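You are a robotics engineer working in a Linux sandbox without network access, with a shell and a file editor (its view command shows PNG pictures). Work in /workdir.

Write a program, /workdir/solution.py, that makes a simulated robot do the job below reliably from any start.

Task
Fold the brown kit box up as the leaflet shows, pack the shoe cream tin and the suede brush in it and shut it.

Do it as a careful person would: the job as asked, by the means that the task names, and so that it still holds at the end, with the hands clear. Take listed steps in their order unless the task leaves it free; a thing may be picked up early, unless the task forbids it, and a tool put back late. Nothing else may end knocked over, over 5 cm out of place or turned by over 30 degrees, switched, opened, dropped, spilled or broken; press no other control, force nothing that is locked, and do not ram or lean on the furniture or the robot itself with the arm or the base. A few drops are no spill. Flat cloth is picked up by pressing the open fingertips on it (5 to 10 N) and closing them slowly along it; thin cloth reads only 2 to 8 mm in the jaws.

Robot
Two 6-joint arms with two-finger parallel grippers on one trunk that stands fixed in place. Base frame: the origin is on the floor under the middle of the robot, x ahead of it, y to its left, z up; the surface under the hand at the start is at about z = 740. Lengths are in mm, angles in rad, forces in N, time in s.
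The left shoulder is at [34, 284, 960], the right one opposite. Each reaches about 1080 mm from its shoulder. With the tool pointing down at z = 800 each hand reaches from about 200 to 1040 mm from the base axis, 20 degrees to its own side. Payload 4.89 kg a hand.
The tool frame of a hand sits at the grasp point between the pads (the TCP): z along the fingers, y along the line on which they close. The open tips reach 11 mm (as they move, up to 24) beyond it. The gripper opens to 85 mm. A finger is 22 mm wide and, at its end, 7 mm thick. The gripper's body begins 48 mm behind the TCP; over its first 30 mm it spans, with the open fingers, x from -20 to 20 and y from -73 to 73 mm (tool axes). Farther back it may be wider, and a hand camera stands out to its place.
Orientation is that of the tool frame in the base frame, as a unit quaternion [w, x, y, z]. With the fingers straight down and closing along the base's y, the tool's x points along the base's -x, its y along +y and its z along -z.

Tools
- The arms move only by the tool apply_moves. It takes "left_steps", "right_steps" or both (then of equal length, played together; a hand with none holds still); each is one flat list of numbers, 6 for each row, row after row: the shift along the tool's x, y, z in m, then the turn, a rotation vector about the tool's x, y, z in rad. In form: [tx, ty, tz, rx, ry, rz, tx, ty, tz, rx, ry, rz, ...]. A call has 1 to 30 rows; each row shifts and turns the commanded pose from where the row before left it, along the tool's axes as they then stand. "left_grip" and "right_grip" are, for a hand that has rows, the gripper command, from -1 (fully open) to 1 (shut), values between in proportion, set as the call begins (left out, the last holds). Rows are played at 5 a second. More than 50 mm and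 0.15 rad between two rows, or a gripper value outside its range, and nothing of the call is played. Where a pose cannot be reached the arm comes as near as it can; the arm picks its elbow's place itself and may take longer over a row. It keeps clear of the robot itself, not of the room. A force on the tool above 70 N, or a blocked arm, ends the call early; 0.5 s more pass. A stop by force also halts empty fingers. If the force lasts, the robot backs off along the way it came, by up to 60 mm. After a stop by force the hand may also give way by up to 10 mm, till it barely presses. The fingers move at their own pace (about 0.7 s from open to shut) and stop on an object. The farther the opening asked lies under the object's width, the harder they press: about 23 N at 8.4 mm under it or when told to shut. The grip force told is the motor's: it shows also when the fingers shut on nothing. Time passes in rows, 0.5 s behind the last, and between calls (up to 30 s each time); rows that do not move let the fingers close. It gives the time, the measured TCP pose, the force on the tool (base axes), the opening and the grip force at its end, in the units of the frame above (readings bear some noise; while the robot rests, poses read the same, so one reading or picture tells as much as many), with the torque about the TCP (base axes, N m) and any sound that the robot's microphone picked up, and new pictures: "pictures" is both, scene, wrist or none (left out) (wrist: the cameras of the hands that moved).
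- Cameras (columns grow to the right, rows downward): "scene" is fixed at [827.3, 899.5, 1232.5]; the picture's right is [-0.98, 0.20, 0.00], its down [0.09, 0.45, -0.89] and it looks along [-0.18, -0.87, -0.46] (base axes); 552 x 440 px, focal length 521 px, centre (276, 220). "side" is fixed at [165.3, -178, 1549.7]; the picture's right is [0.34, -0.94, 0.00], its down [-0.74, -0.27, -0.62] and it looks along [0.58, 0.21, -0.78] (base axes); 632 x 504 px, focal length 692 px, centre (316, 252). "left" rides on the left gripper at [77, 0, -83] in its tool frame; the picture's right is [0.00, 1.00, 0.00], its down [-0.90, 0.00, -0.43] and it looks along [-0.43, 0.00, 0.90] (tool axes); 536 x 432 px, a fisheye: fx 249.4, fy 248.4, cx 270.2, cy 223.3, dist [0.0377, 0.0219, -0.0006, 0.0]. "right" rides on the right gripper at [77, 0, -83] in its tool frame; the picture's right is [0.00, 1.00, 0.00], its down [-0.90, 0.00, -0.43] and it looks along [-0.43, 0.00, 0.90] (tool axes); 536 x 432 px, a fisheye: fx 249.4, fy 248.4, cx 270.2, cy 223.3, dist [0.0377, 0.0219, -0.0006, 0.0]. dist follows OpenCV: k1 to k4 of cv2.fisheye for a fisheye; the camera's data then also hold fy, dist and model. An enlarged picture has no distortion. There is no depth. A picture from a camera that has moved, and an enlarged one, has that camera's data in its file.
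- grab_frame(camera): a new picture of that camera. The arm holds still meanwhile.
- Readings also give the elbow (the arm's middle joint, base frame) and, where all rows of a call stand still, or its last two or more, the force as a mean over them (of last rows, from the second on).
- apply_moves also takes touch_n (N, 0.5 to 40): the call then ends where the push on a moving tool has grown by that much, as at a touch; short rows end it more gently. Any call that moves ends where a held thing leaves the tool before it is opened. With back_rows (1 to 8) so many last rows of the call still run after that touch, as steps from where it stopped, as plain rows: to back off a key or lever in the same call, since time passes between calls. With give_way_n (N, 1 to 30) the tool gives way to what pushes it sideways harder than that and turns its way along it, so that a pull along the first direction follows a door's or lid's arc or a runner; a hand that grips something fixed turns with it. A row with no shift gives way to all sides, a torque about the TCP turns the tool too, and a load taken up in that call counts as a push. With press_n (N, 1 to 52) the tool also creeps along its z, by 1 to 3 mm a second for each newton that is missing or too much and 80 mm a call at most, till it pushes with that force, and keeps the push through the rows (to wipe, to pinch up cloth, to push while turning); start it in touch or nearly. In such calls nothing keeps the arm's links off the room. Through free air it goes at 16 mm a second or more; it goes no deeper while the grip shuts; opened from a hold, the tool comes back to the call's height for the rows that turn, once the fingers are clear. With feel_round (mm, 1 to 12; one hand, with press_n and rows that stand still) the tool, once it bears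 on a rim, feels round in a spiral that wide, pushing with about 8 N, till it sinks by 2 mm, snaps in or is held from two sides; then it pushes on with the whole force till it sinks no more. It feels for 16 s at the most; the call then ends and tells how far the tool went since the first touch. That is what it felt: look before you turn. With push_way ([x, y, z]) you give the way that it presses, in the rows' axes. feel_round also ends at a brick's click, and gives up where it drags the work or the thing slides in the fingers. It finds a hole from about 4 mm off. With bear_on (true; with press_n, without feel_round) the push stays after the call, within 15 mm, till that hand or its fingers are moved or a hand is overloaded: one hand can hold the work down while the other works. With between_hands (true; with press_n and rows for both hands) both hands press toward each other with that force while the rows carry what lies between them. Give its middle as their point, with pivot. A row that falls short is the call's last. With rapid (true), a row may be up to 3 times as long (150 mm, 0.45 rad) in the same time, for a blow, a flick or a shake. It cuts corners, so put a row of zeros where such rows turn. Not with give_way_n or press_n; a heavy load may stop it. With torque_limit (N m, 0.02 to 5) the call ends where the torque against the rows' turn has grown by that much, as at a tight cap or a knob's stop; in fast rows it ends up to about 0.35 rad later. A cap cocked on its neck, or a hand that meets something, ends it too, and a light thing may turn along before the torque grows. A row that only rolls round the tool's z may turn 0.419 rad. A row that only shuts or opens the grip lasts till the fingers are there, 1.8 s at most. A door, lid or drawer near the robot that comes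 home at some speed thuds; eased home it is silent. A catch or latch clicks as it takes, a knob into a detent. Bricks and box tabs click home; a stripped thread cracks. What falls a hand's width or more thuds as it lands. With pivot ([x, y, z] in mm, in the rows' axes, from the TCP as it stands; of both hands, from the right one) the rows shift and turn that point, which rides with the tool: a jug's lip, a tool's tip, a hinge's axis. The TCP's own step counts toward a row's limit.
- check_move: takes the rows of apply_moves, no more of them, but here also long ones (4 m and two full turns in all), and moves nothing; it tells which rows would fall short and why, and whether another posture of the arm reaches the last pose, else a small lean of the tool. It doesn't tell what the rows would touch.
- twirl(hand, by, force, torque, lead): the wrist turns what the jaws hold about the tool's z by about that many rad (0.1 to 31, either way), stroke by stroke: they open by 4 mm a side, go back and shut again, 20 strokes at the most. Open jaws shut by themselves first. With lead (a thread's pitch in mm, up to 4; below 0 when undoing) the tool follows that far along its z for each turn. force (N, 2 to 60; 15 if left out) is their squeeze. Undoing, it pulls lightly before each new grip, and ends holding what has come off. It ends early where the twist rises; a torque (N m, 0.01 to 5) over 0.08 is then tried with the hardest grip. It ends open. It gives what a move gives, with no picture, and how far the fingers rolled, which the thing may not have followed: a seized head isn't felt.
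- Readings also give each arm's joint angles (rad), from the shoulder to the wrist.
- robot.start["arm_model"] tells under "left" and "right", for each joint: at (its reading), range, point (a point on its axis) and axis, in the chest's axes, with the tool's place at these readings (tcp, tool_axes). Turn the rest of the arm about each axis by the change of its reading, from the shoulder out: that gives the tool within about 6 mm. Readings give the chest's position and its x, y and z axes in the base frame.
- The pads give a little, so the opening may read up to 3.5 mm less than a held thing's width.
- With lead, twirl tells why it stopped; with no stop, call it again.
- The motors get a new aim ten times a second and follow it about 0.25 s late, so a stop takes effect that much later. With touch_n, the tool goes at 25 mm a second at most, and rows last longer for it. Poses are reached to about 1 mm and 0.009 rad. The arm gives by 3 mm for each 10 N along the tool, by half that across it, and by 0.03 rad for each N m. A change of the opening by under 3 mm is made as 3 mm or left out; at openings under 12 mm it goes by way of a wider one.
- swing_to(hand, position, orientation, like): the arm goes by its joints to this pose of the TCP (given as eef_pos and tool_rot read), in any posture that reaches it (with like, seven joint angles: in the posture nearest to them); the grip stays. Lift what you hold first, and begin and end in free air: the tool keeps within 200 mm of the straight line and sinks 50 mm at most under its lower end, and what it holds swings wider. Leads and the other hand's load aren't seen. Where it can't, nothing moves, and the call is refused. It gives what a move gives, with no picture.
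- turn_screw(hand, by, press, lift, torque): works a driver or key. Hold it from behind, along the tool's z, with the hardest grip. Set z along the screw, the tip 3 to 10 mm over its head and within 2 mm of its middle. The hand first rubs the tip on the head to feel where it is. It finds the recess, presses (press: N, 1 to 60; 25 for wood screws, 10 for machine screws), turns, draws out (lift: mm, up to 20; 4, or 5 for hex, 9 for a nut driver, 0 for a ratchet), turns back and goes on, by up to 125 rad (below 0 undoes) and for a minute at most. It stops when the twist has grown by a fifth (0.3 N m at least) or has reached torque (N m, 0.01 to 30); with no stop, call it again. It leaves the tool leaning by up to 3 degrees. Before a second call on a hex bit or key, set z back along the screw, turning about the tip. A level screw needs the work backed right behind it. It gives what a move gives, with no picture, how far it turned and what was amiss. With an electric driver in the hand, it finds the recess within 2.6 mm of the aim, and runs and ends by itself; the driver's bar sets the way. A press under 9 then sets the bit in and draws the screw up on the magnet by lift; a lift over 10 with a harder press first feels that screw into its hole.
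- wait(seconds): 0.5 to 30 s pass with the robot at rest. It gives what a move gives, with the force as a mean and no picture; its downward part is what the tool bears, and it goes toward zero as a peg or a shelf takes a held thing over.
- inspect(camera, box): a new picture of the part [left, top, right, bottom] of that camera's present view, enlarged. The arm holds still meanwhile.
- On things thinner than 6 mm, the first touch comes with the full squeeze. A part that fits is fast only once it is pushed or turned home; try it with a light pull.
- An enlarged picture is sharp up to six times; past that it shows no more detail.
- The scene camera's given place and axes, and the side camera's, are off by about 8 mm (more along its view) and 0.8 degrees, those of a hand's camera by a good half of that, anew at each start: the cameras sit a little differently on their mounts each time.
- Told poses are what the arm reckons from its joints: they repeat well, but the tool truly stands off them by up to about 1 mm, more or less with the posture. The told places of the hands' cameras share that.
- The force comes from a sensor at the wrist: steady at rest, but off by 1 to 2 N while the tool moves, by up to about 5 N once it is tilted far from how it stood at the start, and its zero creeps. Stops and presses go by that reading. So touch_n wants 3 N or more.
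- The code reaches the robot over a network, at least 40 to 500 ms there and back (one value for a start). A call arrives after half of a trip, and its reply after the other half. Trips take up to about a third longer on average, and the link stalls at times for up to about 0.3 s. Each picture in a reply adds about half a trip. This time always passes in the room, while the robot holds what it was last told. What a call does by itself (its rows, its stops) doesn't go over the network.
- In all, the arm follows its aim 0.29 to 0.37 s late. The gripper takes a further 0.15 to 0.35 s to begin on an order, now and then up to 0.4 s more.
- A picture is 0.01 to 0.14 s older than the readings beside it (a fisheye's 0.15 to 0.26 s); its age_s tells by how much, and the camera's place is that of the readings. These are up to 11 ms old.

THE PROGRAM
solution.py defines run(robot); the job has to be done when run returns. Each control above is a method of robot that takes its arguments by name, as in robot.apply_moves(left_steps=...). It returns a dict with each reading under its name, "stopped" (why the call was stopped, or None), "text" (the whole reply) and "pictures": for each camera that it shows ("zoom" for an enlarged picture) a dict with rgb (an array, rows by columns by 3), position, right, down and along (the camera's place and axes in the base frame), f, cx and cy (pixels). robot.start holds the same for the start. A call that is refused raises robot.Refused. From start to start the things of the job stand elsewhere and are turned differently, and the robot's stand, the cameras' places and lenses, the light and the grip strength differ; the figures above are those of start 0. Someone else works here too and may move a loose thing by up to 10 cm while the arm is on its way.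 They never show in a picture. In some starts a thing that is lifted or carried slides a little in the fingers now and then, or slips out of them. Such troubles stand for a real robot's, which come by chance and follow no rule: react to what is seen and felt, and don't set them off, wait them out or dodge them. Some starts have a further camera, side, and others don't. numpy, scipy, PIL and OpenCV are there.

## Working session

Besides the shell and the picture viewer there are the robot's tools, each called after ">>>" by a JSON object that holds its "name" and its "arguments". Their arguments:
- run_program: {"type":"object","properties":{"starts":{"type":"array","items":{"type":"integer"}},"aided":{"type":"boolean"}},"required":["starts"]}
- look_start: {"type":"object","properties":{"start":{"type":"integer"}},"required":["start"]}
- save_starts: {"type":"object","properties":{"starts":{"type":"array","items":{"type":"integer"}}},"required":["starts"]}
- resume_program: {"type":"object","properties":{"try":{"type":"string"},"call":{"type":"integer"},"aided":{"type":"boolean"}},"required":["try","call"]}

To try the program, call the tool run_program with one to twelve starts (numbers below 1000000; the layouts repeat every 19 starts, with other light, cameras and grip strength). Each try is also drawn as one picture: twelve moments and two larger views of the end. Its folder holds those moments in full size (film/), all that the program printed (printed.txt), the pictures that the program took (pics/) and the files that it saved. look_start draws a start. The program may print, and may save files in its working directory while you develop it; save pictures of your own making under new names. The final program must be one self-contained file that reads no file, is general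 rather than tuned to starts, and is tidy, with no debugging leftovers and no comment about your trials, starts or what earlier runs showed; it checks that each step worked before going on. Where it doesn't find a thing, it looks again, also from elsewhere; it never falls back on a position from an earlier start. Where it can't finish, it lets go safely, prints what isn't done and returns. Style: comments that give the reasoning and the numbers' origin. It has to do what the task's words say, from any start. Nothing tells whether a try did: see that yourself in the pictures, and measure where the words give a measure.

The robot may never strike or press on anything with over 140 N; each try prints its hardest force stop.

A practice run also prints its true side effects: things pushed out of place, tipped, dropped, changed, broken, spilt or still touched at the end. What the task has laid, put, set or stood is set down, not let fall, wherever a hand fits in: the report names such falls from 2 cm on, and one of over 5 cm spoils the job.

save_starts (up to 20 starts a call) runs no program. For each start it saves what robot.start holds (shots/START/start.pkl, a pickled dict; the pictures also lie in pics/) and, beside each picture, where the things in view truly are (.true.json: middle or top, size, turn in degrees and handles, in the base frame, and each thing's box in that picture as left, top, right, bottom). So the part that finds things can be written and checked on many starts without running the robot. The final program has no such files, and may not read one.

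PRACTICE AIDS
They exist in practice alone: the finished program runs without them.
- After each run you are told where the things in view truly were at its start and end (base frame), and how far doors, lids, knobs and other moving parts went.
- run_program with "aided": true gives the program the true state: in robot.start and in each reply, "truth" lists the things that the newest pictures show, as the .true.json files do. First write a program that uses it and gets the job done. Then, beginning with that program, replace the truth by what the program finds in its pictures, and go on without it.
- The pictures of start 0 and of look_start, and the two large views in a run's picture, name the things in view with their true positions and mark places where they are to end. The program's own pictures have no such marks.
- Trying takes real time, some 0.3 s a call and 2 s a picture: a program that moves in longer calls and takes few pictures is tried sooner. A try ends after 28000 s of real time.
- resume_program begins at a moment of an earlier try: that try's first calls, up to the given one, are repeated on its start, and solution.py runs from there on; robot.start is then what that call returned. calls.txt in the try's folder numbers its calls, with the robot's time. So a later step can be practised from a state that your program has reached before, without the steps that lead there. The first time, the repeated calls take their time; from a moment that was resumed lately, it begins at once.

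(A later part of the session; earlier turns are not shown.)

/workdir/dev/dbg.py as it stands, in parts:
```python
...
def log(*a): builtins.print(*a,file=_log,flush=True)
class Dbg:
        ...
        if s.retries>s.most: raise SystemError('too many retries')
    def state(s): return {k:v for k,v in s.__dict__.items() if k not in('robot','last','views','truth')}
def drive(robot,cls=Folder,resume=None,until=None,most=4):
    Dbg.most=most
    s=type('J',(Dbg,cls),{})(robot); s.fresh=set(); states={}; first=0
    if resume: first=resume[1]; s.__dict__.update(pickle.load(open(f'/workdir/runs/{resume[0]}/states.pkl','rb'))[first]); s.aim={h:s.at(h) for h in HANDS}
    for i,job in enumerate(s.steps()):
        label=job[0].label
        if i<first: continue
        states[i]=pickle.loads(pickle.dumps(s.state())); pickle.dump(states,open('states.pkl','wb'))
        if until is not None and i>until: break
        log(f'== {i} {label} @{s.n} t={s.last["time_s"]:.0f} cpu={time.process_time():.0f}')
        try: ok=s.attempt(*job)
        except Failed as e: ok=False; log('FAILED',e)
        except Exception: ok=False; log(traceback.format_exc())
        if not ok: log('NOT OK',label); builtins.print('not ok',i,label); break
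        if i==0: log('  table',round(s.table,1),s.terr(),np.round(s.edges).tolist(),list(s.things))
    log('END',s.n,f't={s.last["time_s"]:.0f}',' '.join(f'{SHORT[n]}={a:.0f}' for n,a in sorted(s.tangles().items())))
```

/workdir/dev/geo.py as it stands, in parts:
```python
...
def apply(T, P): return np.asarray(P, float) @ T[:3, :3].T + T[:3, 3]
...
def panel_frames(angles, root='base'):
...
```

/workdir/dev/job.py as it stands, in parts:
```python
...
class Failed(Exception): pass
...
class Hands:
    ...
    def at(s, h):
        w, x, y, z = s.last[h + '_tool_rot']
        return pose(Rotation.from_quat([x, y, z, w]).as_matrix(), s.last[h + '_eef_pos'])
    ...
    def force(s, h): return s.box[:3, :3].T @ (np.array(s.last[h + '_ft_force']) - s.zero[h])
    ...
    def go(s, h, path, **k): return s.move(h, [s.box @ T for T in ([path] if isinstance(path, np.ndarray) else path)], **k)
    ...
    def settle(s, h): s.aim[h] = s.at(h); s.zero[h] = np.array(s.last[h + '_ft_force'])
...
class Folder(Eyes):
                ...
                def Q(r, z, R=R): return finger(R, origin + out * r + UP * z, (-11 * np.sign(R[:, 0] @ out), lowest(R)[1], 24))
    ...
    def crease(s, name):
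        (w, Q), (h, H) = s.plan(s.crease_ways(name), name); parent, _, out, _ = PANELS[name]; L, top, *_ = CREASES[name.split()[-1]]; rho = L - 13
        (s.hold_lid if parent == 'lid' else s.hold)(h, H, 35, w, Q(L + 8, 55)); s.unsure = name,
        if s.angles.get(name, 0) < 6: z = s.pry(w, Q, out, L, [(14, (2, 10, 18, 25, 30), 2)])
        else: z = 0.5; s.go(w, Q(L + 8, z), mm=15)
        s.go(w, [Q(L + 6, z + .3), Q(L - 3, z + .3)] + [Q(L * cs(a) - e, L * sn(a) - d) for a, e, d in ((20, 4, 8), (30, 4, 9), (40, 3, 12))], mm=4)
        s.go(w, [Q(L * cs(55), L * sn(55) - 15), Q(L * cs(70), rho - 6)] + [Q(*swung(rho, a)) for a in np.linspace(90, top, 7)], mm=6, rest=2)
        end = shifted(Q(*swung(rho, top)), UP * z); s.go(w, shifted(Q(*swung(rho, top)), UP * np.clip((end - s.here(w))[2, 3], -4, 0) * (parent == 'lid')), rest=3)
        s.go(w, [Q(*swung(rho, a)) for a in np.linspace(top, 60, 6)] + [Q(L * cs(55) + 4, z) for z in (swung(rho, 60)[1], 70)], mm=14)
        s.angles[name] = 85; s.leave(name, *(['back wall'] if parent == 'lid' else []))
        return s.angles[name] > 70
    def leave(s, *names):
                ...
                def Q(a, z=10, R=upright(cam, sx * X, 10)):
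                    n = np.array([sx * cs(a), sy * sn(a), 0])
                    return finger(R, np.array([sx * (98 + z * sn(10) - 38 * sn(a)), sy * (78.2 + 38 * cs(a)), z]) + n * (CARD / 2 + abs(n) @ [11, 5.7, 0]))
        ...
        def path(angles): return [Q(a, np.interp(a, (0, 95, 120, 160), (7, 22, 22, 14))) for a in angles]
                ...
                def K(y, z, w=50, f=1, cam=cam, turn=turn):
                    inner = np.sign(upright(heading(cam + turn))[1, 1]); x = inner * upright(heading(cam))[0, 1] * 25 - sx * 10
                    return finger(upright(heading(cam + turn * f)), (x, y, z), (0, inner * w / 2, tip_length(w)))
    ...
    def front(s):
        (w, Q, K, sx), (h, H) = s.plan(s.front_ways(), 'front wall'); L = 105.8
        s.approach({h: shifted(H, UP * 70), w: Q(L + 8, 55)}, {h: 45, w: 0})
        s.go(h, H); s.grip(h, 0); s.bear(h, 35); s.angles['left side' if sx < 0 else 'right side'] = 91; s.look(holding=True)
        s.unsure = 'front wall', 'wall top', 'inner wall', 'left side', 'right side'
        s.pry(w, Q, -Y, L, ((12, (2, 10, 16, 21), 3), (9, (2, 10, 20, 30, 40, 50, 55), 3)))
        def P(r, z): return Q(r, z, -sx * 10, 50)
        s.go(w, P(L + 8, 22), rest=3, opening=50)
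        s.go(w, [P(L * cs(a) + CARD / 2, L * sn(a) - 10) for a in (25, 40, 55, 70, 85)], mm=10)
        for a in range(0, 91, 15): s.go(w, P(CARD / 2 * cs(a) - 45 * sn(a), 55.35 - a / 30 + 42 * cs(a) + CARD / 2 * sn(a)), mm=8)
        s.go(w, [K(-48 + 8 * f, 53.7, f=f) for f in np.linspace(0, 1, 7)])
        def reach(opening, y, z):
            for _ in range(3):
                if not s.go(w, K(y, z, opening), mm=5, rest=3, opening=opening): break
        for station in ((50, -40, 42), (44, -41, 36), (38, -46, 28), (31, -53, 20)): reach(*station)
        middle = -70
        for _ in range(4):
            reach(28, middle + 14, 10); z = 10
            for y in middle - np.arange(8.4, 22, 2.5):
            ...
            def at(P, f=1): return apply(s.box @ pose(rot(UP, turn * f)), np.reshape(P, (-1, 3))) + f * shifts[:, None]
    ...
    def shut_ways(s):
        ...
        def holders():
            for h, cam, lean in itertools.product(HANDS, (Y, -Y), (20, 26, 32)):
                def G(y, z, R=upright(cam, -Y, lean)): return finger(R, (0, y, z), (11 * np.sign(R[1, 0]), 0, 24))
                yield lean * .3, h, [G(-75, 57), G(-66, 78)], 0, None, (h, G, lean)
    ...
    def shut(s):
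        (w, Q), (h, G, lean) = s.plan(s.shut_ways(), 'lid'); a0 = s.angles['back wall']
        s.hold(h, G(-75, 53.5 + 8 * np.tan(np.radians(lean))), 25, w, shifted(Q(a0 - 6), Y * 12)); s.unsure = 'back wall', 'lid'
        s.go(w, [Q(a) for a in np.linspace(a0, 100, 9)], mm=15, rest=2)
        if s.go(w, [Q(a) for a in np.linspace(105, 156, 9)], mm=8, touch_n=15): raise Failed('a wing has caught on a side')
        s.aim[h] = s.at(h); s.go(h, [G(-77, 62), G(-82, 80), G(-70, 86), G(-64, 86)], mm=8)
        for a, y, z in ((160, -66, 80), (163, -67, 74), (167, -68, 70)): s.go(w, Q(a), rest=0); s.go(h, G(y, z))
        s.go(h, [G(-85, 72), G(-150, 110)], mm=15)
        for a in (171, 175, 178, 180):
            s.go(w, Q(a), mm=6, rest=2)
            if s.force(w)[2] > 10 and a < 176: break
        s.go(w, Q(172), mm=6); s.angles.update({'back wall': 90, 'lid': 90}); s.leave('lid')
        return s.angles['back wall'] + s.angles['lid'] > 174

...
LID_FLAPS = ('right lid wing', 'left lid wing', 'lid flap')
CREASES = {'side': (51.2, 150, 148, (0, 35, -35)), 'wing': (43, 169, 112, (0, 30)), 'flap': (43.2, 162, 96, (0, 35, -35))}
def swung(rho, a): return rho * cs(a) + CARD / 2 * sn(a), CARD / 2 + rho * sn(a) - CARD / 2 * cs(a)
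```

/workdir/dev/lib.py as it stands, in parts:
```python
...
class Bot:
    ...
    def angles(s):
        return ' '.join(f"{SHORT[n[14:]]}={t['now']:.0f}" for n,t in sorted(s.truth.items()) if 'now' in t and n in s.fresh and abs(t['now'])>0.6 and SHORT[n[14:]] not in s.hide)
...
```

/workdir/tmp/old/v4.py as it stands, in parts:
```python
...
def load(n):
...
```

```bash
cd /workdir; sed -n '/== 11/,/== 12/p' runs/042_start6/log.txt | cut -c1-150; ls runs/040_start2 runs/040_start2/film; grep -h "^== \(9\|11\|15\) " runs/042_start{6,8,11}/log.txt
```

```text
== 11 lid flap in @278 t=752 cpu=88
 plan lid flap 21 [('l', ''), ('r', 27)]
  look 0.18 [0.99 1.5  0.   0.56]
 [283] LOOK l (-0.0,0.1,-0.1) d(0.1,2.1,0.1) 
 [284] hold:233 R(4.0,200.1,9.2) F(-0.1,-0.5,0.0)   d(0.1,2.1,0.1)
 [285] bear:231 R(4.1,199.6,6.1) F(-1.5,4.4,33.5)   d(-0.1,2.2,0.1)
 [286] pry:241 L(-5.3,347.8,8.9) F(0.3,-0.3,0.7)   d(-0.1,2.2,0.1)
  ![287] stopped in row 6 (left hand): the force on the tool changed by as much as was asked; the commanded p 
 [287] pry:242 L(-4.9,347.4,3.4) F(0.3,0.9,1.2)   d(0.1,2.1,0.1)
 [288] pry:245 L(-5.2,341.3,3.6) F(-0.2,2.7,0.2)   d(0.1,2.1,0.1)
 [289] pry:249 L(-5.1,341.1,3.7) F(1.2,9.6,-0.7)   d(0.1,2.1,0.1)
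 [290] pry:249 L(-4.9,341.3,4.1) F(1.9,13.8,-0.3)   d(0.1,2.1,0.1)
 [291] pry:251 L(-5.2,334.5,26.4) F(1.1,11.9,1.7)  FLAP=33 d(-0.0,1.9,0.1)
 [292] pry:252 L(-5.3,346.8,9.2) F(-0.4,0.0,-0.6)  FLAP=10 d(-0.0,1.7,0.1)
 [293] crease:272 L(-5.1,333.0,21.9) F(1.3,15.7,5.0)  FLAP=37 d(-0.0,1.7,0.1)
 [294] crease:273 L(-5.0,269.6,15.9) F(-0.6,3.5,2.1)  FLAP=160 d(-0.0,1.6,0.2)
 [295] crease:274 L(-5.3,269.2,15.0) F(0.2,1.6,2.8)  FLAP=162 d(-0.0,1.6,0.2)
 [296] crease:275 L(-5.2,326.8,72.0) F(0.1,-0.1,-0.3)  FLAP=92 d(-0.0,1.6,0.2)
  look 0.49 [0.8  0.85 0.   0.24]
 [300] LOOK l (0.4,-0.4,0.1) d(-0.6,1.7,-0.0) BW=31/32 FLAP=94/92
== 12 tray set down @300 t=807 cpu=92
runs/040_start2:
calls.txt
film
film.png
log.txt
pics
printed.txt
solution.py
states.pkl

runs/040_start2/film:
00_0s.png
01_59s.png
02_126s.png
03_191s.png
04_254s.png
05_338s.png
06_443s.png
07_503s.png
08_584s.png
09_633s.png
10_700s.png
11_759s.png
== 9 right lid wing in @232 t=637 cpu=79
== 11 lid flap in @278 t=752 cpu=88
== 15 lid shut @346 t=944 cpu=97
== 9 right lid wing in @244 t=628 cpu=122
== 11 lid flap in @291 t=731 cpu=133
== 15 lid shut @357 t=880 cpu=143
== 9 right lid wing in @222 t=506 cpu=87
== 11 lid flap in @268 t=599 cpu=97
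== 15 lid shut @334 t=732 cpu=105
```

```bash
cd /workdir; cp dev/job.py bak/job_042.py; python3 - <<'E'
import re
p='dev/dbg.py'; t=open(p).read()
t=t.replace("""    if resume: first=resume[1];""","""    if resume is None and robot.start['time_s']>5:
        import glob
        c=[(sum(np.linalg.norm(st['aim'][h][:3,3]-s.at(h)[:3,3]) for h in HANDS)+abs(st.get('t',0)-robot.start['time_s'])*('t' in st),f.split('/')[-2],i) for f in sorted(glob.glob('/workdir/runs/04[0-9]*/states.pkl')+glob.glob('/workdir/runs/0[5-9]*/states.pkl')+glob.glob('/workdir/runs/[1-9]*/states.pkl')) for i,st in pickle.load(open(f,'rb')).items()]
        log('resume',min(c)); resume=min(c)[1:]
    if resume: first=resume[1];""")
t=t.replace("def state(s): return {k:v for k,v in s.__dict__.items() if k not in('robot','last','views','truth')}","def state(s): return {**{k:v for k,v in s.__dict__.items() if k not in('robot','last','views','truth','n','retries','shown')},'t':s.last['time_s']}")
t=t.replace("        if until is not None and i>until: break","        if until is not None and i>(until(first) if callable(until) else until): break")
open(p,'w').write(t)
p='dev/job.py'; t=open(p).read()
old=t[t.index("        s.go(w, P(L + 8, 22), rest=3, opening=50)"):t.index("        s.go(w, [K(-48 + 8 * f")]
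new='''        s.go(w, P(L + 8, 22))
        s.go(w, [P(L * cs(a) + CARD / 2, L * sn(a) - 10) for a in (25, 40, 55, 70)] + [P(15, 75)], mm=10)
        for a in range(0, 91, 15): s.go(w, P(CARD / 2 * cs(a) - 22 * sn(a), 53 + 22 * cs(a) + CARD / 2 * sn(a) - a / 60), mm=4, rest=2)
        s.go(w, P(-45, 53.7), mm=8); s.go(w, P(-45, 53.7, 50), rest=3, opening=50)
'''
t=t.replace(old,new).replace("def P(r, z): return Q(r, z, -sx * 10, 50)","def P(r, z, opening=0): return Q(r, z, -sx * 10, opening)")
t=t.replace("'flap': (43.2, 162, 96","'flap': (43.2, 125, 96")
open(p,'w').write(t)
E
cat > solution.py <<'E'
import sys; sys.path.insert(0,'/workdir/dev')
from dbg import *
def run(robot): drive(robot,most=0,until=lambda f: 7 if f==7 else 99)
E
grep -n "def shut(s)" -A16 dev/job.py | head -3
```

```text
474:    def shut(s):
475-        (w, Q), (h, G, lean) = s.plan(s.shut_ways(), 'lid'); a0 = s.angles['back wall']
476-        s.hold(h, G(-75, 53.5 + 8 * np.tan(np.radians(lean))), 25, w, shifted(Q(a0 - 6), Y * 12)); s.unsure = 'back wall', 'lid'
```

>>> {"name": "resume_program", "arguments": {"try": "042_start9", "call": 138, "aided": true}}

```text
start 9: the program ran to its end; ended at 482 s after 56 calls; force stops 0; side effects: none; picture: runs/043_start9/film.png
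truly, at the start (base frame, mm): brown kit box middle [656.0, 168.0, 741.0], turned -47.0 degrees; shoe cream tin middle [341.0, -22.0, 750.0], turned -121.0 degrees; brown kit box inside top [657.0, 169.0, 743.0], turned -47.0 degrees; suede brush middle [538.0, -175.0, 752.0], turned -1.0 degrees; brown kit box left side middle [572.0, 257.0, 741.0], turned to 0.0 degrees (shut 90.0, open 0.0); brown kit box left back ear middle [650.0, 330.0, 741.0], turned to 0.0 degrees (shut 90.0, open 0.0); leaflet middle [868.0, -74.0, 873.0], turned -142.0 degrees; brown kit box left front ear middle [494.0, 184.0, 741.0], turned to -0.0 degrees (shut 90.0, open 0.0); brown kit box back wall middle [734.0, 241.0, 741.0], turned to -0.0 degrees (shut 90.0, open 0.0); brown kit box left lid wing middle [735.0, 395.0, 741.0], turned to 0.0 degrees (shut 90.0, open 0.0); brown kit box right front ear middle [661.0, 6.0, 741.0], turned to -0.0 degrees (shut 90.0, open 0.0); brown kit box front wall middle [578.0, 95.0, 741.0], turned to -0.0 degrees (shut 90.0, open 0.0); brown kit box lid middle [809.0, 311.0, 741.0], turned to 0.0 degrees (shut 90.0, open 0.0); brown kit box wall top middle [556.0, 75.0, 741.0], turned to -0.0 degrees (shut 90.0, open 0.0); brown kit box inner wall middle [536.0, 56.0, 741.0], turned to -0.0 degrees (shut 90.0, open 0.0); brown kit box right side middle [739.0, 79.0, 741.0], turned to 0.0 degrees (shut 90.0, open 0.0)
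truly, at the end (base frame, mm): brown kit box middle [651.0, 166.0, 741.0], turned -47.0 degrees; shoe cream tin middle [341.0, -22.0, 750.0], turned -121.0 degrees; brown kit box inside top [652.0, 167.0, 743.0], turned -47.0 degrees; suede brush middle [538.0, -175.0, 752.0], turned -1.0 degrees; brown kit box left side middle [586.0, 237.0, 767.0], turned to 90.8 degrees (shut 90.0, open 0.0); brown kit box left back ear middle [664.0, 270.0, 767.0], turned to 86.4 degrees (shut 90.0, open 0.0); brown kit box left front ear middle [548.0, 162.0, 767.0], turned to 89.6 degrees (shut 90.0, open 0.0); brown kit box wall top middle [593.0, 113.0, 793.0], turned to 89.5 degrees (shut 90.0, open 0.0); brown kit box inner wall middle [596.0, 115.0, 767.0], turned to 89.7 degrees (shut 90.0, open 0.0); brown kit box front wall middle [591.0, 110.0, 767.0], turned to 89.4 degrees (shut 90.0, open 0.0); brown kit box back wall middle [730.0, 238.0, 742.0], turned to 0.0 degrees (shut 90.0, open 0.0); brown kit box right front ear middle [639.0, 63.0, 767.0], turned to 89.6 degrees (shut 90.0, open 0.0); brown kit box right back ear middle [756.0, 169.0, 767.0], turned to 86.6 degrees (shut 90.0, open 0.0); brown kit box right side middle [716.0, 94.0, 767.0], turned to 89.2 degrees (shut 90.0, open 0.0); brown kit box left lid wing middle [732.0, 392.0, 742.0], turned to 0.0 degrees (shut 90.0, open 0.0); brown kit box lid middle [805.0, 307.0, 742.0], turned to -0.0 degrees (shut 90.0, open 0.0)
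truly, parts that move: brown kit box left side turns from 90 (shut) to 0 (open) degrees: 0 at the start, 0 to 145.8 on the way, 90.8 at the end; brown kit box left back ear turns from 90 (shut) to 0 (open) degrees: 0 at the start, -26 to 161.7 on the way, 86.4 at the end; brown kit box left front ear turns from 90 (shut) to 0 (open) degrees: -0 at the start, -26 to 162.6 on the way, 89.6 at the end; brown kit box back wall turns from 90 (shut) to 0 (open) degrees: -0 at the start, -0 to 0.3 on the way, 0 at the end; brown kit box left lid wing turns from 90 (shut) to 0 (open) degrees: 0 at the start, 0 to 0 on the way, 0 at the end; brown kit box right front ear turns from 90 (shut) to 0 (open) degrees: -0 at the start, -14 to 163 on the way, 89.6 at the end; brown kit box front wall turns from 90 (shut) to 0 (open) degrees: -0 at the start, -0 to 91.3 on the way, 89.4 at the end; brown kit box lid turns from 90 (shut) to 0 (open) degrees: 0 at the start, -0.3 to 0 on the way, -0 at the end
```

```bash
cd /workdir; sed -n '1p;/pry:252/,$p' runs/043_start9/log.txt | tail -32 | cut -c1-130
```

```text
 [162] front:324 R(10.0,-205.5,22.6) F(-1.6,0.9,-0.7)   d(-0.1,2.6,0.5)
 [163] front:325 R(9.8,-107.3,75.9) F(-0.0,-1.3,0.3)  FW=76 IW=5 LFE=89 WT=6 d(-0.2,2.8,0.6)
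 [164] front:326 R(10.2,-93.8,76.0) F(-1.1,-1.6,0.8)  FW=86 d(-0.2,2.8,0.6)
 [165] front:326 R(10.4,-87.6,75.2) F(-1.0,-2.6,0.9)  FW=90 RFE=90 d(-0.2,2.8,0.6)
 [166] front:326 R(10.3,-83.5,74.6) F(-0.1,-4.7,3.4)  IW=8 LFE=99 RFE=92 WT=11 d(-0.2,2.8,0.6)
 [167] front:326 R(10.2,-78.7,72.8) F(-0.5,-5.1,5.7)  IW=11 LFE=109 RFE=95 WT=20 d(-0.2,2.8,0.6)
 [168] front:326 R(10.1,-73.3,68.9) F(0.1,-2.3,8.9)  RFE=97 WT=36 d(-0.0,2.9,0.7)
 [169] front:326 R(10.1,-71.1,66.0) F(-1.0,-2.1,12.1)  IW=14 RFE=98 WT=43 d(-0.0,2.9,0.7)
 [170] front:326 R(9.9,-68.2,59.1) F(-0.1,1.8,9.3)  LFE=90 RFE=102 RS=83 WT=63 d(-0.2,2.8,0.6)
 [171] front:327 R(9.9,-47.5,57.0) F(0.3,-2.2,3.4)  LFE=100 RS=86 WT=73 d(-0.2,2.8,0.6)
 [172] front:327 R(9.3,-46.1,53.1) F(-1.0,0.1,2.1) w50 LFE=90 RFE=99 WT=77 d(-0.2,2.8,0.6)
 [173] front:328 R(34.7,-64.6,52.7) F(-0.2,-0.9,3.1) w50 IW=11 d(-0.2,2.8,0.6)
 [174] reach:331 R(34.9,-64.1,41.3) F(-0.0,-0.8,3.7) w51 IW=13 RFE=97 RS=90 WT=91 d(-0.2,2.8,0.6)
 [175] reach:331 R(35.0,-62.1,36.3) F(-2.1,-0.1,5.5) w45 RFE=94 WT=98 d(-0.2,2.8,0.6)
 [176] reach:331 R(35.1,-63.4,30.7) F(-1.2,0.0,6.2) w39 IW=25 d(-0.2,2.8,0.6)
 [177] reach:331 R(35.1,-66.3,23.2) F(-1.2,2.8,5.0) w32 IW=43 RFE=91 d(-0.2,2.8,0.6)
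 [178] reach:331 R(35.0,-68.5,12.6) F(-0.2,2.9,2.7) w29 IW=56 d(-0.1,2.6,0.5)
 [179] front:337 R(34.0,-73.7,13.4) F(-4.2,10.3,3.3) w20 FW=89 IW=82 WT=84 d(-0.1,0.4,-0.3)
 [180] front:337 R(33.7,-77.5,14.0) F(-4.2,9.4,3.2) w14 IW=101 WT=72 d(0.0,-0.5,-0.6)
 [181] front:337 R(33.9,-80.0,13.7) F(-3.2,8.0,2.1) w10 IW=110 d(-0.1,-0.7,-0.8)
 [182] front:342 R(35.1,-79.9,15.1) F(-0.5,-0.5,0.1) w24 IW=101 RS=89 WT=78 d(-0.1,-0.7,-0.8)
 [183] front:342 R(35.3,-78.4,70.5) F(-0.5,0.3,0.1) w24  d(0.1,-0.6,-0.7)
 [184] front:343 R(35.4,-77.5,64.4) F(0.1,0.0,-0.2)   d(0.0,-0.5,-0.6)
  ![185]  heard: click, click
 [185] front:345 R(34.8,-78.3,54.5) F(-0.9,0.7,0.5)  IW=98 WT=81 d(0.0,-0.5,-0.6)
 [186] front:345 R(34.8,-77.4,54.0) F(-0.5,-1.4,8.9)   d(0.0,-0.5,-0.6)
 [187] front:345 R(35.0,-77.0,53.4) F(-0.7,-2.5,17.4)  FW=90 IW=94 WT=86 d(0.0,-0.5,-0.6)
 [188] front:345 R(34.9,-76.8,53.0) F(-1.0,-4.8,22.1)  IW=90 WT=89 d(0.0,-0.5,-0.6)
 [189] front:347 R(34.8,-77.8,75.4) F(-0.7,0.6,0.2)   d(0.0,-0.5,-0.6)
 [190] front:348 L(-98.7,15.0,0.2) F(0.4,-0.2,19.9) w34  d(0.8,0.1,-0.7)
 [194] LOOK b (1.4,-1.0,-0.5) d(-0.6,1.1,-0.3) FW=89/89
END 194 t=480 BW=0 FW=89 IW=90 LBE=86 LFE=90 LW=0 LS=91 LID=-0 RBE=87 RFE=90 RS=89 WT=90
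```

>>> {"name": "resume_program", "arguments": {"try": "042_start11", "call": 268, "aided": true}}

```text
start 11: the program ran to its end; ended at 643 s after 23 calls; force stops 0; side effects: none; picture: runs/044_start11/film.png
truly, at the start (base frame, mm): brown kit box middle [626.0, 165.0, 741.0], turned -75.0 degrees; shoe cream tin middle [402.0, 22.0, 750.0], turned -144.0 degrees; brown kit box inside top [627.0, 165.0, 743.0], turned -75.0 degrees; suede brush middle [507.0, -76.0, 752.0], turned -6.0 degrees; brown kit box left side middle [593.0, 283.0, 741.0], turned to 0.0 degrees (shut 90.0, open 0.0); brown kit box left front ear middle [490.0, 254.0, 741.0], turned to -0.0 degrees (shut 90.0, open 0.0); brown kit box left back ear middle [697.0, 311.0, 741.0], turned to 0.0 degrees (shut 90.0, open 0.0); brown kit box right front ear middle [554.0, 19.0, 741.0], turned to -0.0 degrees (shut 90.0, open 0.0); brown kit box right side middle [658.0, 47.0, 741.0], turned to 0.0 degrees (shut 90.0, open 0.0); brown kit box left lid wing middle [801.0, 329.0, 741.0], turned to 0.0 degrees (shut 90.0, open 0.0); leaflet middle [862.0, -92.0, 873.0], turned -148.0 degrees; brown kit box front wall middle [522.0, 137.0, 741.0], turned to -0.0 degrees (shut 90.0, open 0.0); brown kit box back wall middle [729.0, 193.0, 741.0], turned to -0.0 degrees (shut 90.0, open 0.0); brown kit box wall top middle [494.0, 129.0, 741.0], turned to -0.0 degrees (shut 90.0, open 0.0); brown kit box inner wall middle [467.0, 122.0, 741.0], turned to -0.0 degrees (shut 90.0, open 0.0); brown kit box right back ear middle [761.0, 75.0, 741.0], turned to 0.0 degrees (shut 90.0, open 0.0)
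truly, at the end (base frame, mm): brown kit box middle [529.0, 143.0, 783.0], turned -73.0 degrees; shoe cream tin middle [402.0, 22.0, 750.0], turned -144.0 degrees; brown kit box inside top [531.0, 144.0, 783.0], turned -73.0 degrees; suede brush middle [507.0, -76.0, 752.0], turned -6.0 degrees; brown kit box lid middle [719.0, 200.0, 742.0], turned to -0.2 degrees (shut 90.0, open 0.0); brown kit box right lid wing middle [748.0, 114.0, 761.0], turned to 93.0 degrees (shut 90.0, open 0.0); brown kit box left lid wing middle [696.0, 288.0, 761.0], turned to 93.3 degrees (shut 90.0, open 0.0); brown kit box back wall middle [621.0, 171.0, 742.0], turned to 30.6 degrees (shut 90.0, open 0.0); brown kit box lid flap middle [800.0, 224.0, 761.0], turned to 66.9 degrees (shut 90.0, open 0.0); brown kit box right back ear middle [627.0, 102.0, 764.0], turned to 86.7 degrees (shut 90.0, open 0.0); brown kit box left back ear middle [588.0, 231.0, 764.0], turned to 87.6 degrees (shut 90.0, open 0.0); brown kit box right side middle [569.0, 55.0, 805.0], turned to 90.8 degrees (shut 90.0, open 0.0); brown kit box left side middle [514.0, 239.0, 805.0], turned to 90.7 degrees (shut 90.0, open 0.0); brown kit box wall top middle [489.0, 131.0, 867.0], turned to 89.8 degrees (shut 90.0, open 0.0); brown kit box inner wall middle [480.0, 129.0, 843.0], turned to 89.4 degrees (shut 90.0, open 0.0); brown kit box front wall middle [474.0, 127.0, 846.0], turned to 89.4 degrees (shut 90.0, open 0.0)
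truly, parts that move: brown kit box left side turns from 90 (shut) to 0 (open) degrees: 0 at the start, 0 to 145.4 on the way, 90.7 at the end; brown kit box left front ear turns from 90 (shut) to 0 (open) degrees: -0 at the start, -24.8 to 168.3 on the way, 89.6 at the end; brown kit box left back ear turns from 90 (shut) to 0 (open) degrees: 0 at the start, -24.7 to 167 on the way, 87.6 at the end; brown kit box right front ear turns from 90 (shut) to 0 (open) degrees: -0 at the start, -19.8 to 168 on the way, 89.6 at the end; brown kit box right side turns from 90 (shut) to 0 (open) degrees: 0 at the start, 0 to 143.5 on the way, 90.8 at the end; brown kit box left lid wing turns from 90 (shut) to 0 (open) degrees: 0 at the start, 0 to 168 on the way, 93.3 at the end; brown kit box front wall turns from 90 (shut) to 0 (open) degrees: -0 at the start, -0 to 91.2 on the way, 89.4 at the end; brown kit box back wall turns from 90 (shut) to 0 (open) degrees: -0 at the start, -0.1 to 88.5 on the way, 30.6 at the end
not ok 11 lid flap in
```

```bash
cd /workdir; sed -i "s/s.angles\[name\] = 85; s.leave(name, \*(\['back wall'\] if parent == 'lid' else \[\]))/s.angles[name] = rest = 0.6 * (top - 14); s.leave(name, *(['back wall'] if parent == 'lid' else []))/" dev/job.py; python3 - <<'E'
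p='/workdir/dev/job.py'; t=open(p).read()
t=t.replace("""else []))
        return s.angles[name] > 70""","""else []))
        return s.angles[name] > rest - 13""")
t=t.replace("s.go(w, Q(a), rest=0); s.go(h, G(y, z))","s.go(w, Q(a), rest=0); s.go(h, G(y, z), rest=3)")
t=t.replace("""            s.go(w, Q(a), mm=6, rest=2)
            if s.force(w)[2] > 10""","""            s.go(w, Q(a), mm=6, rest=3)
            if s.force(w)[2] > 10""")
open(p,'w').write(t)
E
grep -n "rest - 13\|rest = 0.6" dev/job.py | cut -c1-80
```

```text
276:        s.angles[name] = rest = 0.6 * (top - 14); s.leave(name, *(['back wal
277:        return s.angles[name] > rest - 13
```

>>> {"name": "resume_program", "arguments": {"try": "042_start11", "call": 268, "aided": true}}

```text
start 11: the program ran to its end; ended at 764 s after 89 calls; force stops 0; side effects: kit box flap is still touched; picture: runs/045_start11/film.png
truly, at the start (base frame, mm): brown kit box middle [626.0, 165.0, 741.0], turned -75.0 degrees; shoe cream tin middle [402.0, 22.0, 750.0], turned -144.0 degrees; brown kit box inside top [627.0, 165.0, 743.0], turned -75.0 degrees; suede brush middle [507.0, -76.0, 752.0], turned -6.0 degrees; brown kit box left side middle [593.0, 283.0, 741.0], turned to 0.0 degrees (shut 90.0, open 0.0); brown kit box left front ear middle [490.0, 254.0, 741.0], turned to -0.0 degrees (shut 90.0, open 0.0); brown kit box left back ear middle [697.0, 311.0, 741.0], turned to 0.0 degrees (shut 90.0, open 0.0); brown kit box right front ear middle [554.0, 19.0, 741.0], turned to -0.0 degrees (shut 90.0, open 0.0); brown kit box right side middle [658.0, 47.0, 741.0], turned to 0.0 degrees (shut 90.0, open 0.0); brown kit box left lid wing middle [801.0, 329.0, 741.0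], turned to 0.0 degrees (shut 90.0, open 0.0); leaflet middle [862.0, -92.0, 873.0], turned -148.0 degrees; brown kit box front wall middle [522.0, 137.0, 741.0], turned to -0.0 degrees (shut 90.0, open 0.0); brown kit box back wall middle [729.0, 193.0, 741.0], turned to -0.0 degrees (shut 90.0, open 0.0); brown kit box wall top middle [494.0, 129.0, 741.0], turned to -0.0 degrees (shut 90.0, open 0.0); brown kit box inner wall middle [467.0, 122.0, 741.0], turned to -0.0 degrees (shut 90.0, open 0.0); brown kit box right back ear middle [761.0, 75.0, 741.0], turned to 0.0 degrees (shut 90.0, open 0.0)
truly, at the end (base frame, mm): brown kit box middle [520.0, 136.0, 741.0], turned -73.0 degrees; shoe cream tin middle [510.0, 172.0, 753.0], turned -66.0 degrees; brown kit box inside top [522.0, 136.0, 743.0], turned -73.0 degrees; suede brush middle [534.0, 94.0, 755.0], turned 18.0 degrees; brown kit box lid flap middle [509.0, 133.0, 921.0], turned to 29.3 degrees (shut 90.0, open 0.0); brown kit box lid middle [571.0, 152.0, 851.0], turned to 57.0 degrees (shut 90.0, open 0.0); brown kit box left lid wing middle [528.0, 234.0, 842.0], turned to 92.1 degrees (shut 90.0, open 0.0); brown kit box right lid wing middle [581.0, 59.0, 842.0], turned to 92.0 degrees (shut 90.0, open 0.0); brown kit box wall top middle [445.0, 113.0, 793.0], turned to 89.5 degrees (shut 90.0, open 0.0); brown kit box inner wall middle [449.0, 114.0, 767.0], turned to 89.7 degrees (shut 90.0, open 0.0); brown kit box front wall middle [442.0, 112.0, 767.0], turned to 89.4 degrees (shut 90.0, open 0.0); brown kit box left side middle [492.0, 228.0, 767.0], turned to 90.6 degrees (shut 90.0, open 0.0); brown kit box right side middle [548.0, 44.0, 767.0], turned to 91.1 degrees (shut 90.0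, open 0.0); brown kit box back wall middle [607.0, 162.0, 766.0], turned to 69.6 degrees (shut 90.0, open 0.0); brown kit box left back ear middle [576.0, 224.0, 767.0], turned to 88.6 degrees (shut 90.0, open 0.0); brown kit box right back ear middle [615.0, 94.0, 766.0], turned to 88.8 degrees (shut 90.0, open 0.0)
truly, parts that move: brown kit box left side turns from 90 (shut) to 0 (open) degrees: 0 at the start, 0 to 90.7 on the way, 90.6 at the end; brown kit box left front ear turns from 90 (shut) to 0 (open) degrees: -0 at the start, -0 to -0 on the way, -0 at the end; brown kit box left back ear turns from 90 (shut) to 0 (open) degrees: 0 at the start, 0 to 90 on the way, 88.6 at the end; brown kit box right front ear turns from 90 (shut) to 0 (open) degrees: -0 at the start, -0 to -0 on the way, -0 at the end; brown kit box right side turns from 90 (shut) to 0 (open) degrees: 0 at the start, 0 to 91.2 on the way, 91.1 at the end; brown kit box left lid wing turns from 90 (shut) to 0 (open) degrees: 0 at the start, 0 to 93.3 on the way, 92.1 at the end; brown kit box front wall turns from 90 (shut) to 0 (open) degrees: -0 at the start, -0 to 90.5 on the way, 89.4 at the end; brown kit box back wall turns from 90 (shut) to 0 (open) degrees: -0 at the start, -0 to 90.5 on the way, 69.6 at the end
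not ok 15 lid shut
```

```bash
cd /workdir; sed -n '/== 15/,$p' runs/045_start11/log.txt | cut -c1-150
```

```text
== 15 lid shut @63 t=716 cpu=12
 plan lid 22 [('l', ''), ('r', '')]
  look 0.12 [1.22 1.2  0.   0.66]
 [68] LOOK b (0.1,2.7,0.1) d(-0.3,-3.2,-0.5) WT=77/90
 [69] hold:233 R(0.2,-84.1,54.6) F(0.0,-0.2,2.4)   d(-0.7,-2.8,-0.5)
 [70] bear:231 R(0.5,-85.7,52.7) F(-1.0,-3.1,24.4)   d(-0.7,-2.8,-0.5)
 [71] shut:477 L(-1.3,70.6,183.0) F(-0.1,0.7,-1.6)  BW=90 LBE=90 LID=8 RBE=90 d(-0.5,-2.8,-0.6)
 [72] shut:478 L(-1.3,-14.8,102.1) F(-1.3,0.4,0.2)  LID=64 d(-0.5,-2.3,-0.5)
 [73] shut:479 R(2.4,-76.5,63.3) F(-0.1,-7.6,-2.5)  LID=62 FLAP=82 d(-0.4,-2.2,-0.5)
 [74] shut:480 L(-1.1,-11.2,104.4) F(-1.8,12.1,21.5)  BW=88 LID=65 FLAP=79 d(-0.2,-2.3,-0.4)
 [75] shut:480 R(2.4,-78.7,57.4) F(0.6,-11.1,-1.9)   d(0.0,-2.4,-0.5)
 [76] shut:480 L(-1.0,-10.4,99.4) F(-3.0,17.4,25.2)  BW=85 LID=70 FLAP=72 d(-0.1,-2.3,-0.5)
 [77] shut:480 R(2.5,-81.2,55.7) F(3.2,-17.3,0.8)   d(-0.2,-2.4,-0.6)
 [78] shut:480 L(-0.8,-11.9,96.1) F(-4.0,13.2,35.5)  LID=72 FLAP=66 d(-0.0,-2.4,-0.5)
 [79] shut:480 R(2.2,-84.9,53.0) F(3.8,-23.4,4.9)   d(-0.0,-2.1,-0.6)
 [80] shut:481 R(1.5,-159.0,94.0) F(-0.4,0.2,0.2)  BW=89 LID=77 FLAP=45 d(-0.2,-0.9,-0.6)
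 [81] shut:483 L(-1.3,-19.5,72.4) F(0.6,0.5,1.3)  LID=81 d(-0.3,-0.8,-0.7)
 [82] shut:483 L(-1.2,-19.4,64.6) F(-0.2,-0.6,2.7)  LID=86 d(-0.2,-1.0,-0.6)
 [83] shut:483 L(-1.3,-19.1,61.2) F(-1.3,0.7,9.8)  LID=89 FLAP=23 d(-0.2,-1.1,-0.6)
 [84] shut:483 L(-1.4,-18.4,58.8) F(-1.5,-0.4,12.4)  BW=87 LID=91 FLAP=2 d(-0.4,-1.0,-0.6)
 [85] shut:485 L(-1.5,-20.0,69.7) F(-0.8,0.6,-0.6)  LID=84 FLAP=25 d(-0.3,-0.9,-0.7)
 [89] LOOK b (0.2,2.1,0.2) d(-0.5,-3.1,-0.8) WT=77/90 BW=76/70 FLAP=43/29 LID=49/57
 RETRY lid shut: not yet
Traceback (most recent call last):
  File "/workdir/dev/dbg.py", line 59, in drive
    try: ok=s.attempt(*job)
            ~~~~~~~~~^^^^^^
  File "/workdir/dev/job.py", line 514, in attempt
    s.say(f'{step.label}: not yet')
    ~~~~~^^^^^^^^^^^^^^^^^^^^^^^^^^
  File "/workdir/dev/dbg.py", line 43, in say
    if s.retries>s.most: raise SystemError('too many retries')
                         ^^^^^^^^^^^^^^^^^^^^^^^^^^^^^^^^^^^^^
SystemError: too many retries

NOT OK lid shut
END 89 t=763 BW=70 FW=89 IW=90 LBE=89 LW=92 LS=91 LID=57 FLAP=29 RBE=89 RW=92 RS=91 WT=90
```

View /workdir/runs/045_start11/film.png

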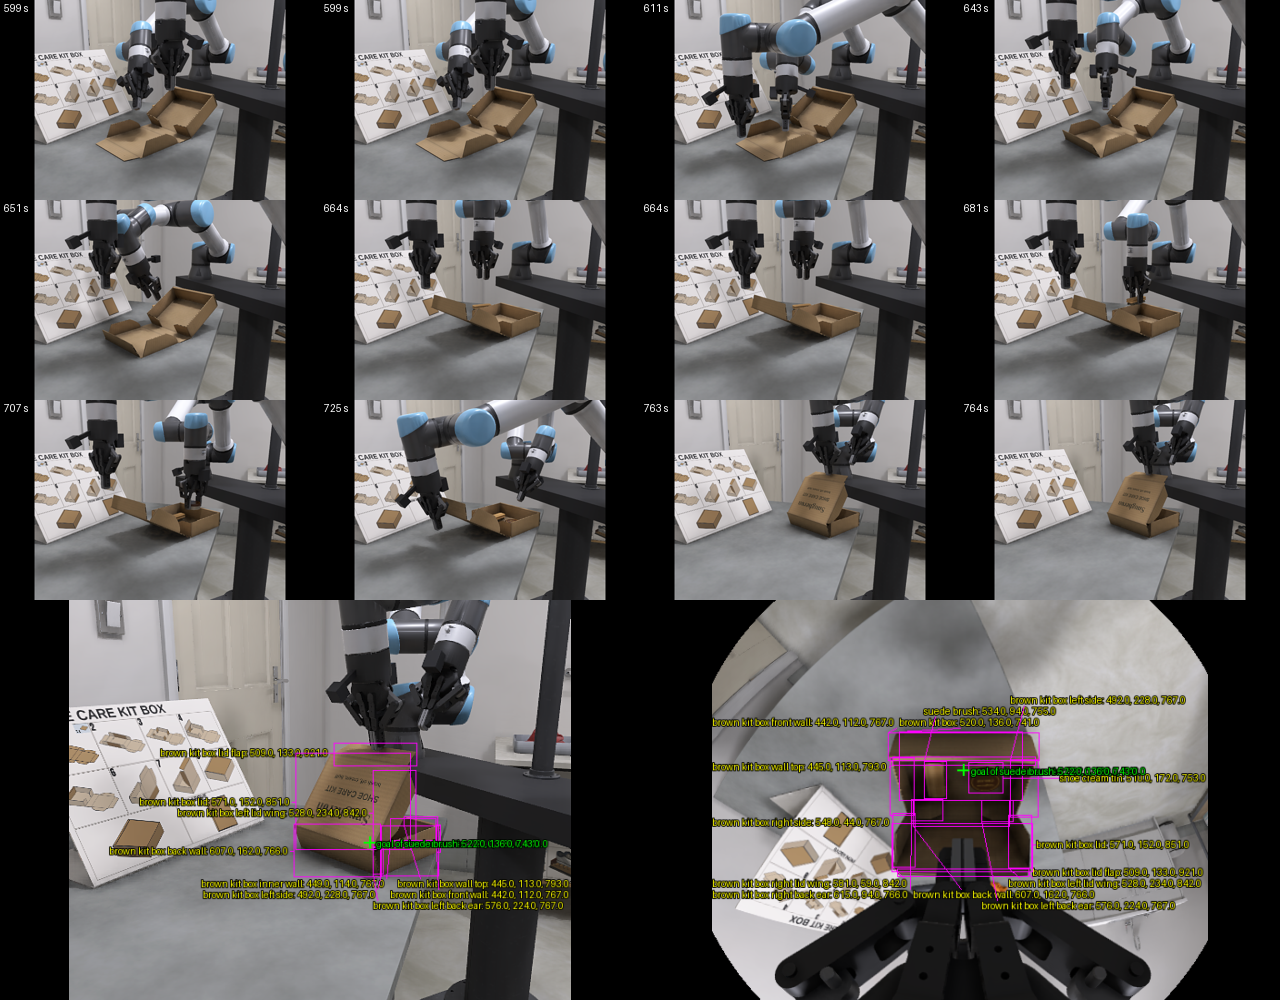

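```bash
cd /workdir; python3 - <<'E'
p='/workdir/dev/job.py'; t=open(p).read()
old=t[t.index("        if s.go(w, [Q(a) for a in np.linspace(105, 156, 9)]"):t.index("        for a in (171, 175, 178, 180):")]
new='''        if s.go(w, [Q(a) for a in np.linspace(105, 151, 9)], mm=8, touch_n=15): raise Failed('a wing has caught on a side')
        def C(a, flap, rho): return G(*apply(panel_frames({'back wall': 90, 'lid': a - 90, 'lid flap': flap})['lid flap'], [0, 285.8 + rho, 0])[1:])
        s.aim[h] = s.at(h); s.go(h, [G(-80, 63), G(-115, 70), G(-115, 125), C(151, 50, 30)], mm=15); s.settle(h)
        s.go(h, [C(151, f, 30) for f in (60, 70, 80)], mm=6, rest=3); s.go(h, C(151, 95, 30), mm=6, rest=3)
        for a, flap, rho in ((156, 100, 30), (160, 103, 30), (163, 103, 30), (166, 100, 26)): s.go(h, C(a, flap, rho), mm=6, rest=3); s.go(w, Q(a), mm=6, rest=3)
        s.go(h, [G(-85, 72), G(-150, 110)], mm=15)
'''
t=t.replace(old,new).replace("for h, cam, lean in itertools.product(HANDS, (Y, -Y), (20, 26, 32)):","for h, cam, lean in itertools.product(HANDS, (Y, -Y), (26, 32)):")
t=t.replace("s.go(w, Q(172), mm=6); s.angles","s.go(w, Q(177), mm=6, rest=3); s.go(w, Q(172), mm=6, rest=3); s.angles")
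open(p,'w').write(t)
E
```

```text
(no output)
```

>>> {"name": "resume_program", "arguments": {"try": "045_start11", "call": 331, "aided": true}}

```text
start 11: the program ran to its end; ended at 775 s after 31 calls; force stops 0; side effects: kit box flap is still touched; picture: runs/046_start11/film.png
truly, at the start (base frame, mm): brown kit box middle [626.0, 165.0, 741.0], turned -75.0 degrees; shoe cream tin middle [402.0, 22.0, 750.0], turned -144.0 degrees; brown kit box inside top [627.0, 165.0, 743.0], turned -75.0 degrees; suede brush middle [507.0, -76.0, 752.0], turned -6.0 degrees; brown kit box left side middle [593.0, 283.0, 741.0], turned to 0.0 degrees (shut 90.0, open 0.0); brown kit box left front ear middle [490.0, 254.0, 741.0], turned to -0.0 degrees (shut 90.0, open 0.0); brown kit box left back ear middle [697.0, 311.0, 741.0], turned to 0.0 degrees (shut 90.0, open 0.0); brown kit box right front ear middle [554.0, 19.0, 741.0], turned to -0.0 degrees (shut 90.0, open 0.0); brown kit box right side middle [658.0, 47.0, 741.0], turned to 0.0 degrees (shut 90.0, open 0.0); brown kit box left lid wing middle [801.0, 329.0, 741.0], turned to 0.0 degrees (shut 90.0, open 0.0); leaflet middle [862.0, -92.0, 873.0], turned -148.0 degrees; brown kit box front wall middle [522.0, 137.0, 741.0], turned to -0.0 degrees (shut 90.0, open 0.0); brown kit box back wall middle [729.0, 193.0, 741.0], turned to -0.0 degrees (shut 90.0, open 0.0); brown kit box wall top middle [494.0, 129.0, 741.0], turned to -0.0 degrees (shut 90.0, open 0.0); brown kit box inner wall middle [467.0, 122.0, 741.0], turned to -0.0 degrees (shut 90.0, open 0.0); brown kit box right back ear middle [761.0, 75.0, 741.0], turned to 0.0 degrees (shut 90.0, open 0.0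)
truly, at the end (base frame, mm): brown kit box middle [529.0, 140.0, 741.0], turned -73.0 degrees; shoe cream tin middle [517.0, 175.0, 753.0], turned -66.0 degrees; brown kit box inside top [530.0, 140.0, 743.0], turned -73.0 degrees; suede brush middle [541.0, 97.0, 755.0], turned 18.0 degrees; brown kit box lid flap middle [516.0, 136.0, 920.0], turned to 28.7 degrees (shut 90.0, open 0.0); brown kit box lid middle [579.0, 155.0, 850.0], turned to 56.9 degrees (shut 90.0, open 0.0); brown kit box right lid wing middle [588.0, 62.0, 841.0], turned to 92.3 degrees (shut 90.0, open 0.0); brown kit box left lid wing middle [535.0, 237.0, 841.0], turned to 92.5 degrees (shut 90.0, open 0.0); brown kit box wall top middle [454.0, 117.0, 793.0], turned to 89.6 degrees (shut 90.0, open 0.0); brown kit box inner wall middle [457.0, 118.0, 767.0], turned to 89.6 degrees (shut 90.0, open 0.0); brown kit box front wall middle [451.0, 116.0, 767.0], turned to 89.4 degrees (shut 90.0, open 0.0); brown kit box right side middle [557.0, 48.0, 767.0], turned to 91.0 degrees (shut 90.0, open 0.0); brown kit box left side middle [501.0, 232.0, 767.0], turned to 90.6 degrees (shut 90.0, open 0.0); brown kit box back wall middle [615.0, 166.0, 766.0], turned to 70.5 degrees (shut 90.0, open 0.0); brown kit box right back ear middle [624.0, 98.0, 766.0], turned to 88.8 degrees (shut 90.0, open 0.0); brown kit box left back ear middle [585.0, 227.0, 767.0], turned to 88.7 degrees (shut 90.0, open 0.0)
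truly, parts that move: brown kit box left side turns from 90 (shut) to 0 (open) degrees: 0 at the start, 0 to 90.7 on the way, 90.6 at the end; brown kit box left front ear turns from 90 (shut) to 0 (open) degrees: -0 at the start, -0 to -0 on the way, -0 at the end; brown kit box left back ear turns from 90 (shut) to 0 (open) degrees: 0 at the start, 0 to 90 on the way, 88.7 at the end; brown kit box right front ear turns from 90 (shut) to 0 (open) degrees: -0 at the start, -0 to -0 on the way, -0 at the end; brown kit box right side turns from 90 (shut) to 0 (open) degrees: 0 at the start, 0 to 91.2 on the way, 91 at the end; brown kit box left lid wing turns from 90 (shut) to 0 (open) degrees: 0 at the start, 0 to 93.3 on the way, 92.5 at the end; brown kit box front wall turns from 90 (shut) to 0 (open) degrees: -0 at the start, -0 to 90.5 on the way, 89.4 at the end; brown kit box back wall turns from 90 (shut) to 0 (open) degrees: -0 at the start, -0 to 90.5 on the way, 70.5 at the end
not ok 15 lid shut
```

```bash
cd /workdir; cut -c1-150 runs/046_start11/log.txt
```

```text
resume (np.float64(0.8900343243453188), '045_start11', 15)
== 15 lid shut @0 t=716 cpu=1
 plan lid 22 [('l', ''), ('r', '')]
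  look 0.05 [1.7  0.94 0.   0.9 ]
 [5] LOOK b (0.1,2.7,0.1) d(-0.2,-3.2,-0.6) WT=77/90
 [6] hold:233 R(-0.3,-84.3,54.5) F(0.1,0.3,1.3)  BW=30 FW=90 IW=90 LBE=88 LW=93 LS=91 FLAP=66 RBE=87 RW=93 RS=91 WT=90 d(-0.6,-2.9,-0.7)
 [7] bear:231 R(0.1,-86.4,52.5) F(-0.4,-2.1,25.2)   d(-0.5,-2.8,-0.6)
 [8] shut:477 L(-1.0,70.6,183.1) F(0.0,0.7,-1.6)  BW=90 LBE=90 LID=8 RBE=90 d(-0.5,-2.7,-0.6)
 [9] shut:478 L(-1.2,-10.9,111.8) F(0.6,-0.4,-0.3)  LID=59 d(-0.5,-2.6,-0.6)
 [10] shut:480 R(1.7,-91.2,97.4) F(1.6,-3.2,-0.4)  FLAP=78 d(-0.2,-2.8,-0.7)
 [11] shut:481 R(1.1,-82.6,95.7) F(1.4,-3.1,-6.2)  LID=56 FLAP=90 d(-0.3,-2.6,-1.0)
 [12] shut:481 R(-0.2,-74.3,95.6) F(-0.6,1.1,-0.5)  LID=59 FLAP=100 d(-0.1,-2.1,-0.9)
 [13] shut:482 R(0.0,-75.0,82.0) F(-2.2,2.5,1.4)  BW=88 LID=65 FLAP=92 d(-1.0,5.4,-0.8)
 [14] shut:482 L(-1.0,-14.2,102.3) F(-0.1,1.2,0.5)  LID=68 FLAP=89 d(-1.0,5.4,-0.8)
 [15] shut:482 R(-0.4,-75.2,71.0) F(-1.7,3.0,1.8)  LID=72 d(-1.0,7.6,-0.7)
 [16] shut:482 L(-0.9,-16.4,94.1) F(0.0,0.4,0.4)  FLAP=86 d(-1.1,7.7,-0.7)
 [17] shut:482 R(-0.9,-76.3,63.4) F(-1.4,3.1,2.3)  LID=76 d(-1.1,7.8,-0.8)
 [18] shut:482 L(-0.9,-17.8,88.0) F(-0.2,0.6,0.0)  BW=87 FLAP=84 d(-1.1,7.8,-0.8)
 [19] shut:482 R(-1.0,-78.3,59.3) F(-1.2,2.8,0.9)  LID=78 d(-1.0,8.1,-0.7)
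 [20] shut:482 L(-0.9,-17.9,86.5) F(-1.4,1.3,10.0)  FLAP=82 d(-1.0,8.0,-0.7)
 [21] shut:483 R(-0.5,-158.1,105.2) F(-1.5,3.2,0.5)  LID=79 FLAP=66 d(-1.1,8.1,-0.7)
 [22] shut:485 L(-0.7,-19.0,72.8) F(0.4,-0.4,0.2)  LID=84 FLAP=60 d(-1.1,8.1,-0.8)
 [23] shut:485 L(-0.5,-19.5,65.4) F(-0.2,-2.2,2.9)  LID=88 FLAP=41 d(-1.0,8.4,-0.8)
 [24] shut:485 L(-0.3,-19.5,61.5) F(-0.8,-2.8,8.2)  LID=90 FLAP=20 d(-0.8,8.6,-0.8)
 [25] shut:485 L(-0.7,-19.7,58.8) F(0.6,-5.0,12.5)  FLAP=1 d(-0.8,8.6,-0.8)
 [26] shut:487 L(-0.7,-19.6,60.4) F(-0.4,-0.8,1.1)  FLAP=11 d(-0.8,8.7,-0.8)
 [27] shut:487 L(-0.7,-19.5,69.7) F(-0.6,-0.5,-1.4)  LID=86 FLAP=24 d(-1.0,8.7,-0.9)
 [31] LOOK b (-0.9,11.8,0.5) d(-0.1,-3.3,-1.3) WT=77/90 BW=79/70 FLAP=47/29 LID=47/57
 RETRY lid shut: not yet
Traceback (most recent call last):
  File "/workdir/dev/dbg.py", line 59, in drive
    try: ok=s.attempt(*job)
            ~~~~~~~~~^^^^^^
  File "/workdir/dev/job.py", line 516, in attempt
    s.say(f'{step.label}: not yet')
    ~~~~~^^^^^^^^^^^^^^^^^^^^^^^^^^
  File "/workdir/dev/dbg.py", line 43, in say
    if s.retries>s.most: raise SystemError('too many retries')
                         ^^^^^^^^^^^^^^^^^^^^^^^^^^^^^^^^^^^^^
SystemError: too many retries

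NOT OK lid shut
END 31 t=775 BW=70 FW=89 IW=90 LBE=89 LW=92 LS=91 LID=57 FLAP=29 RBE=89 RW=92 RS=91 WT=90
```

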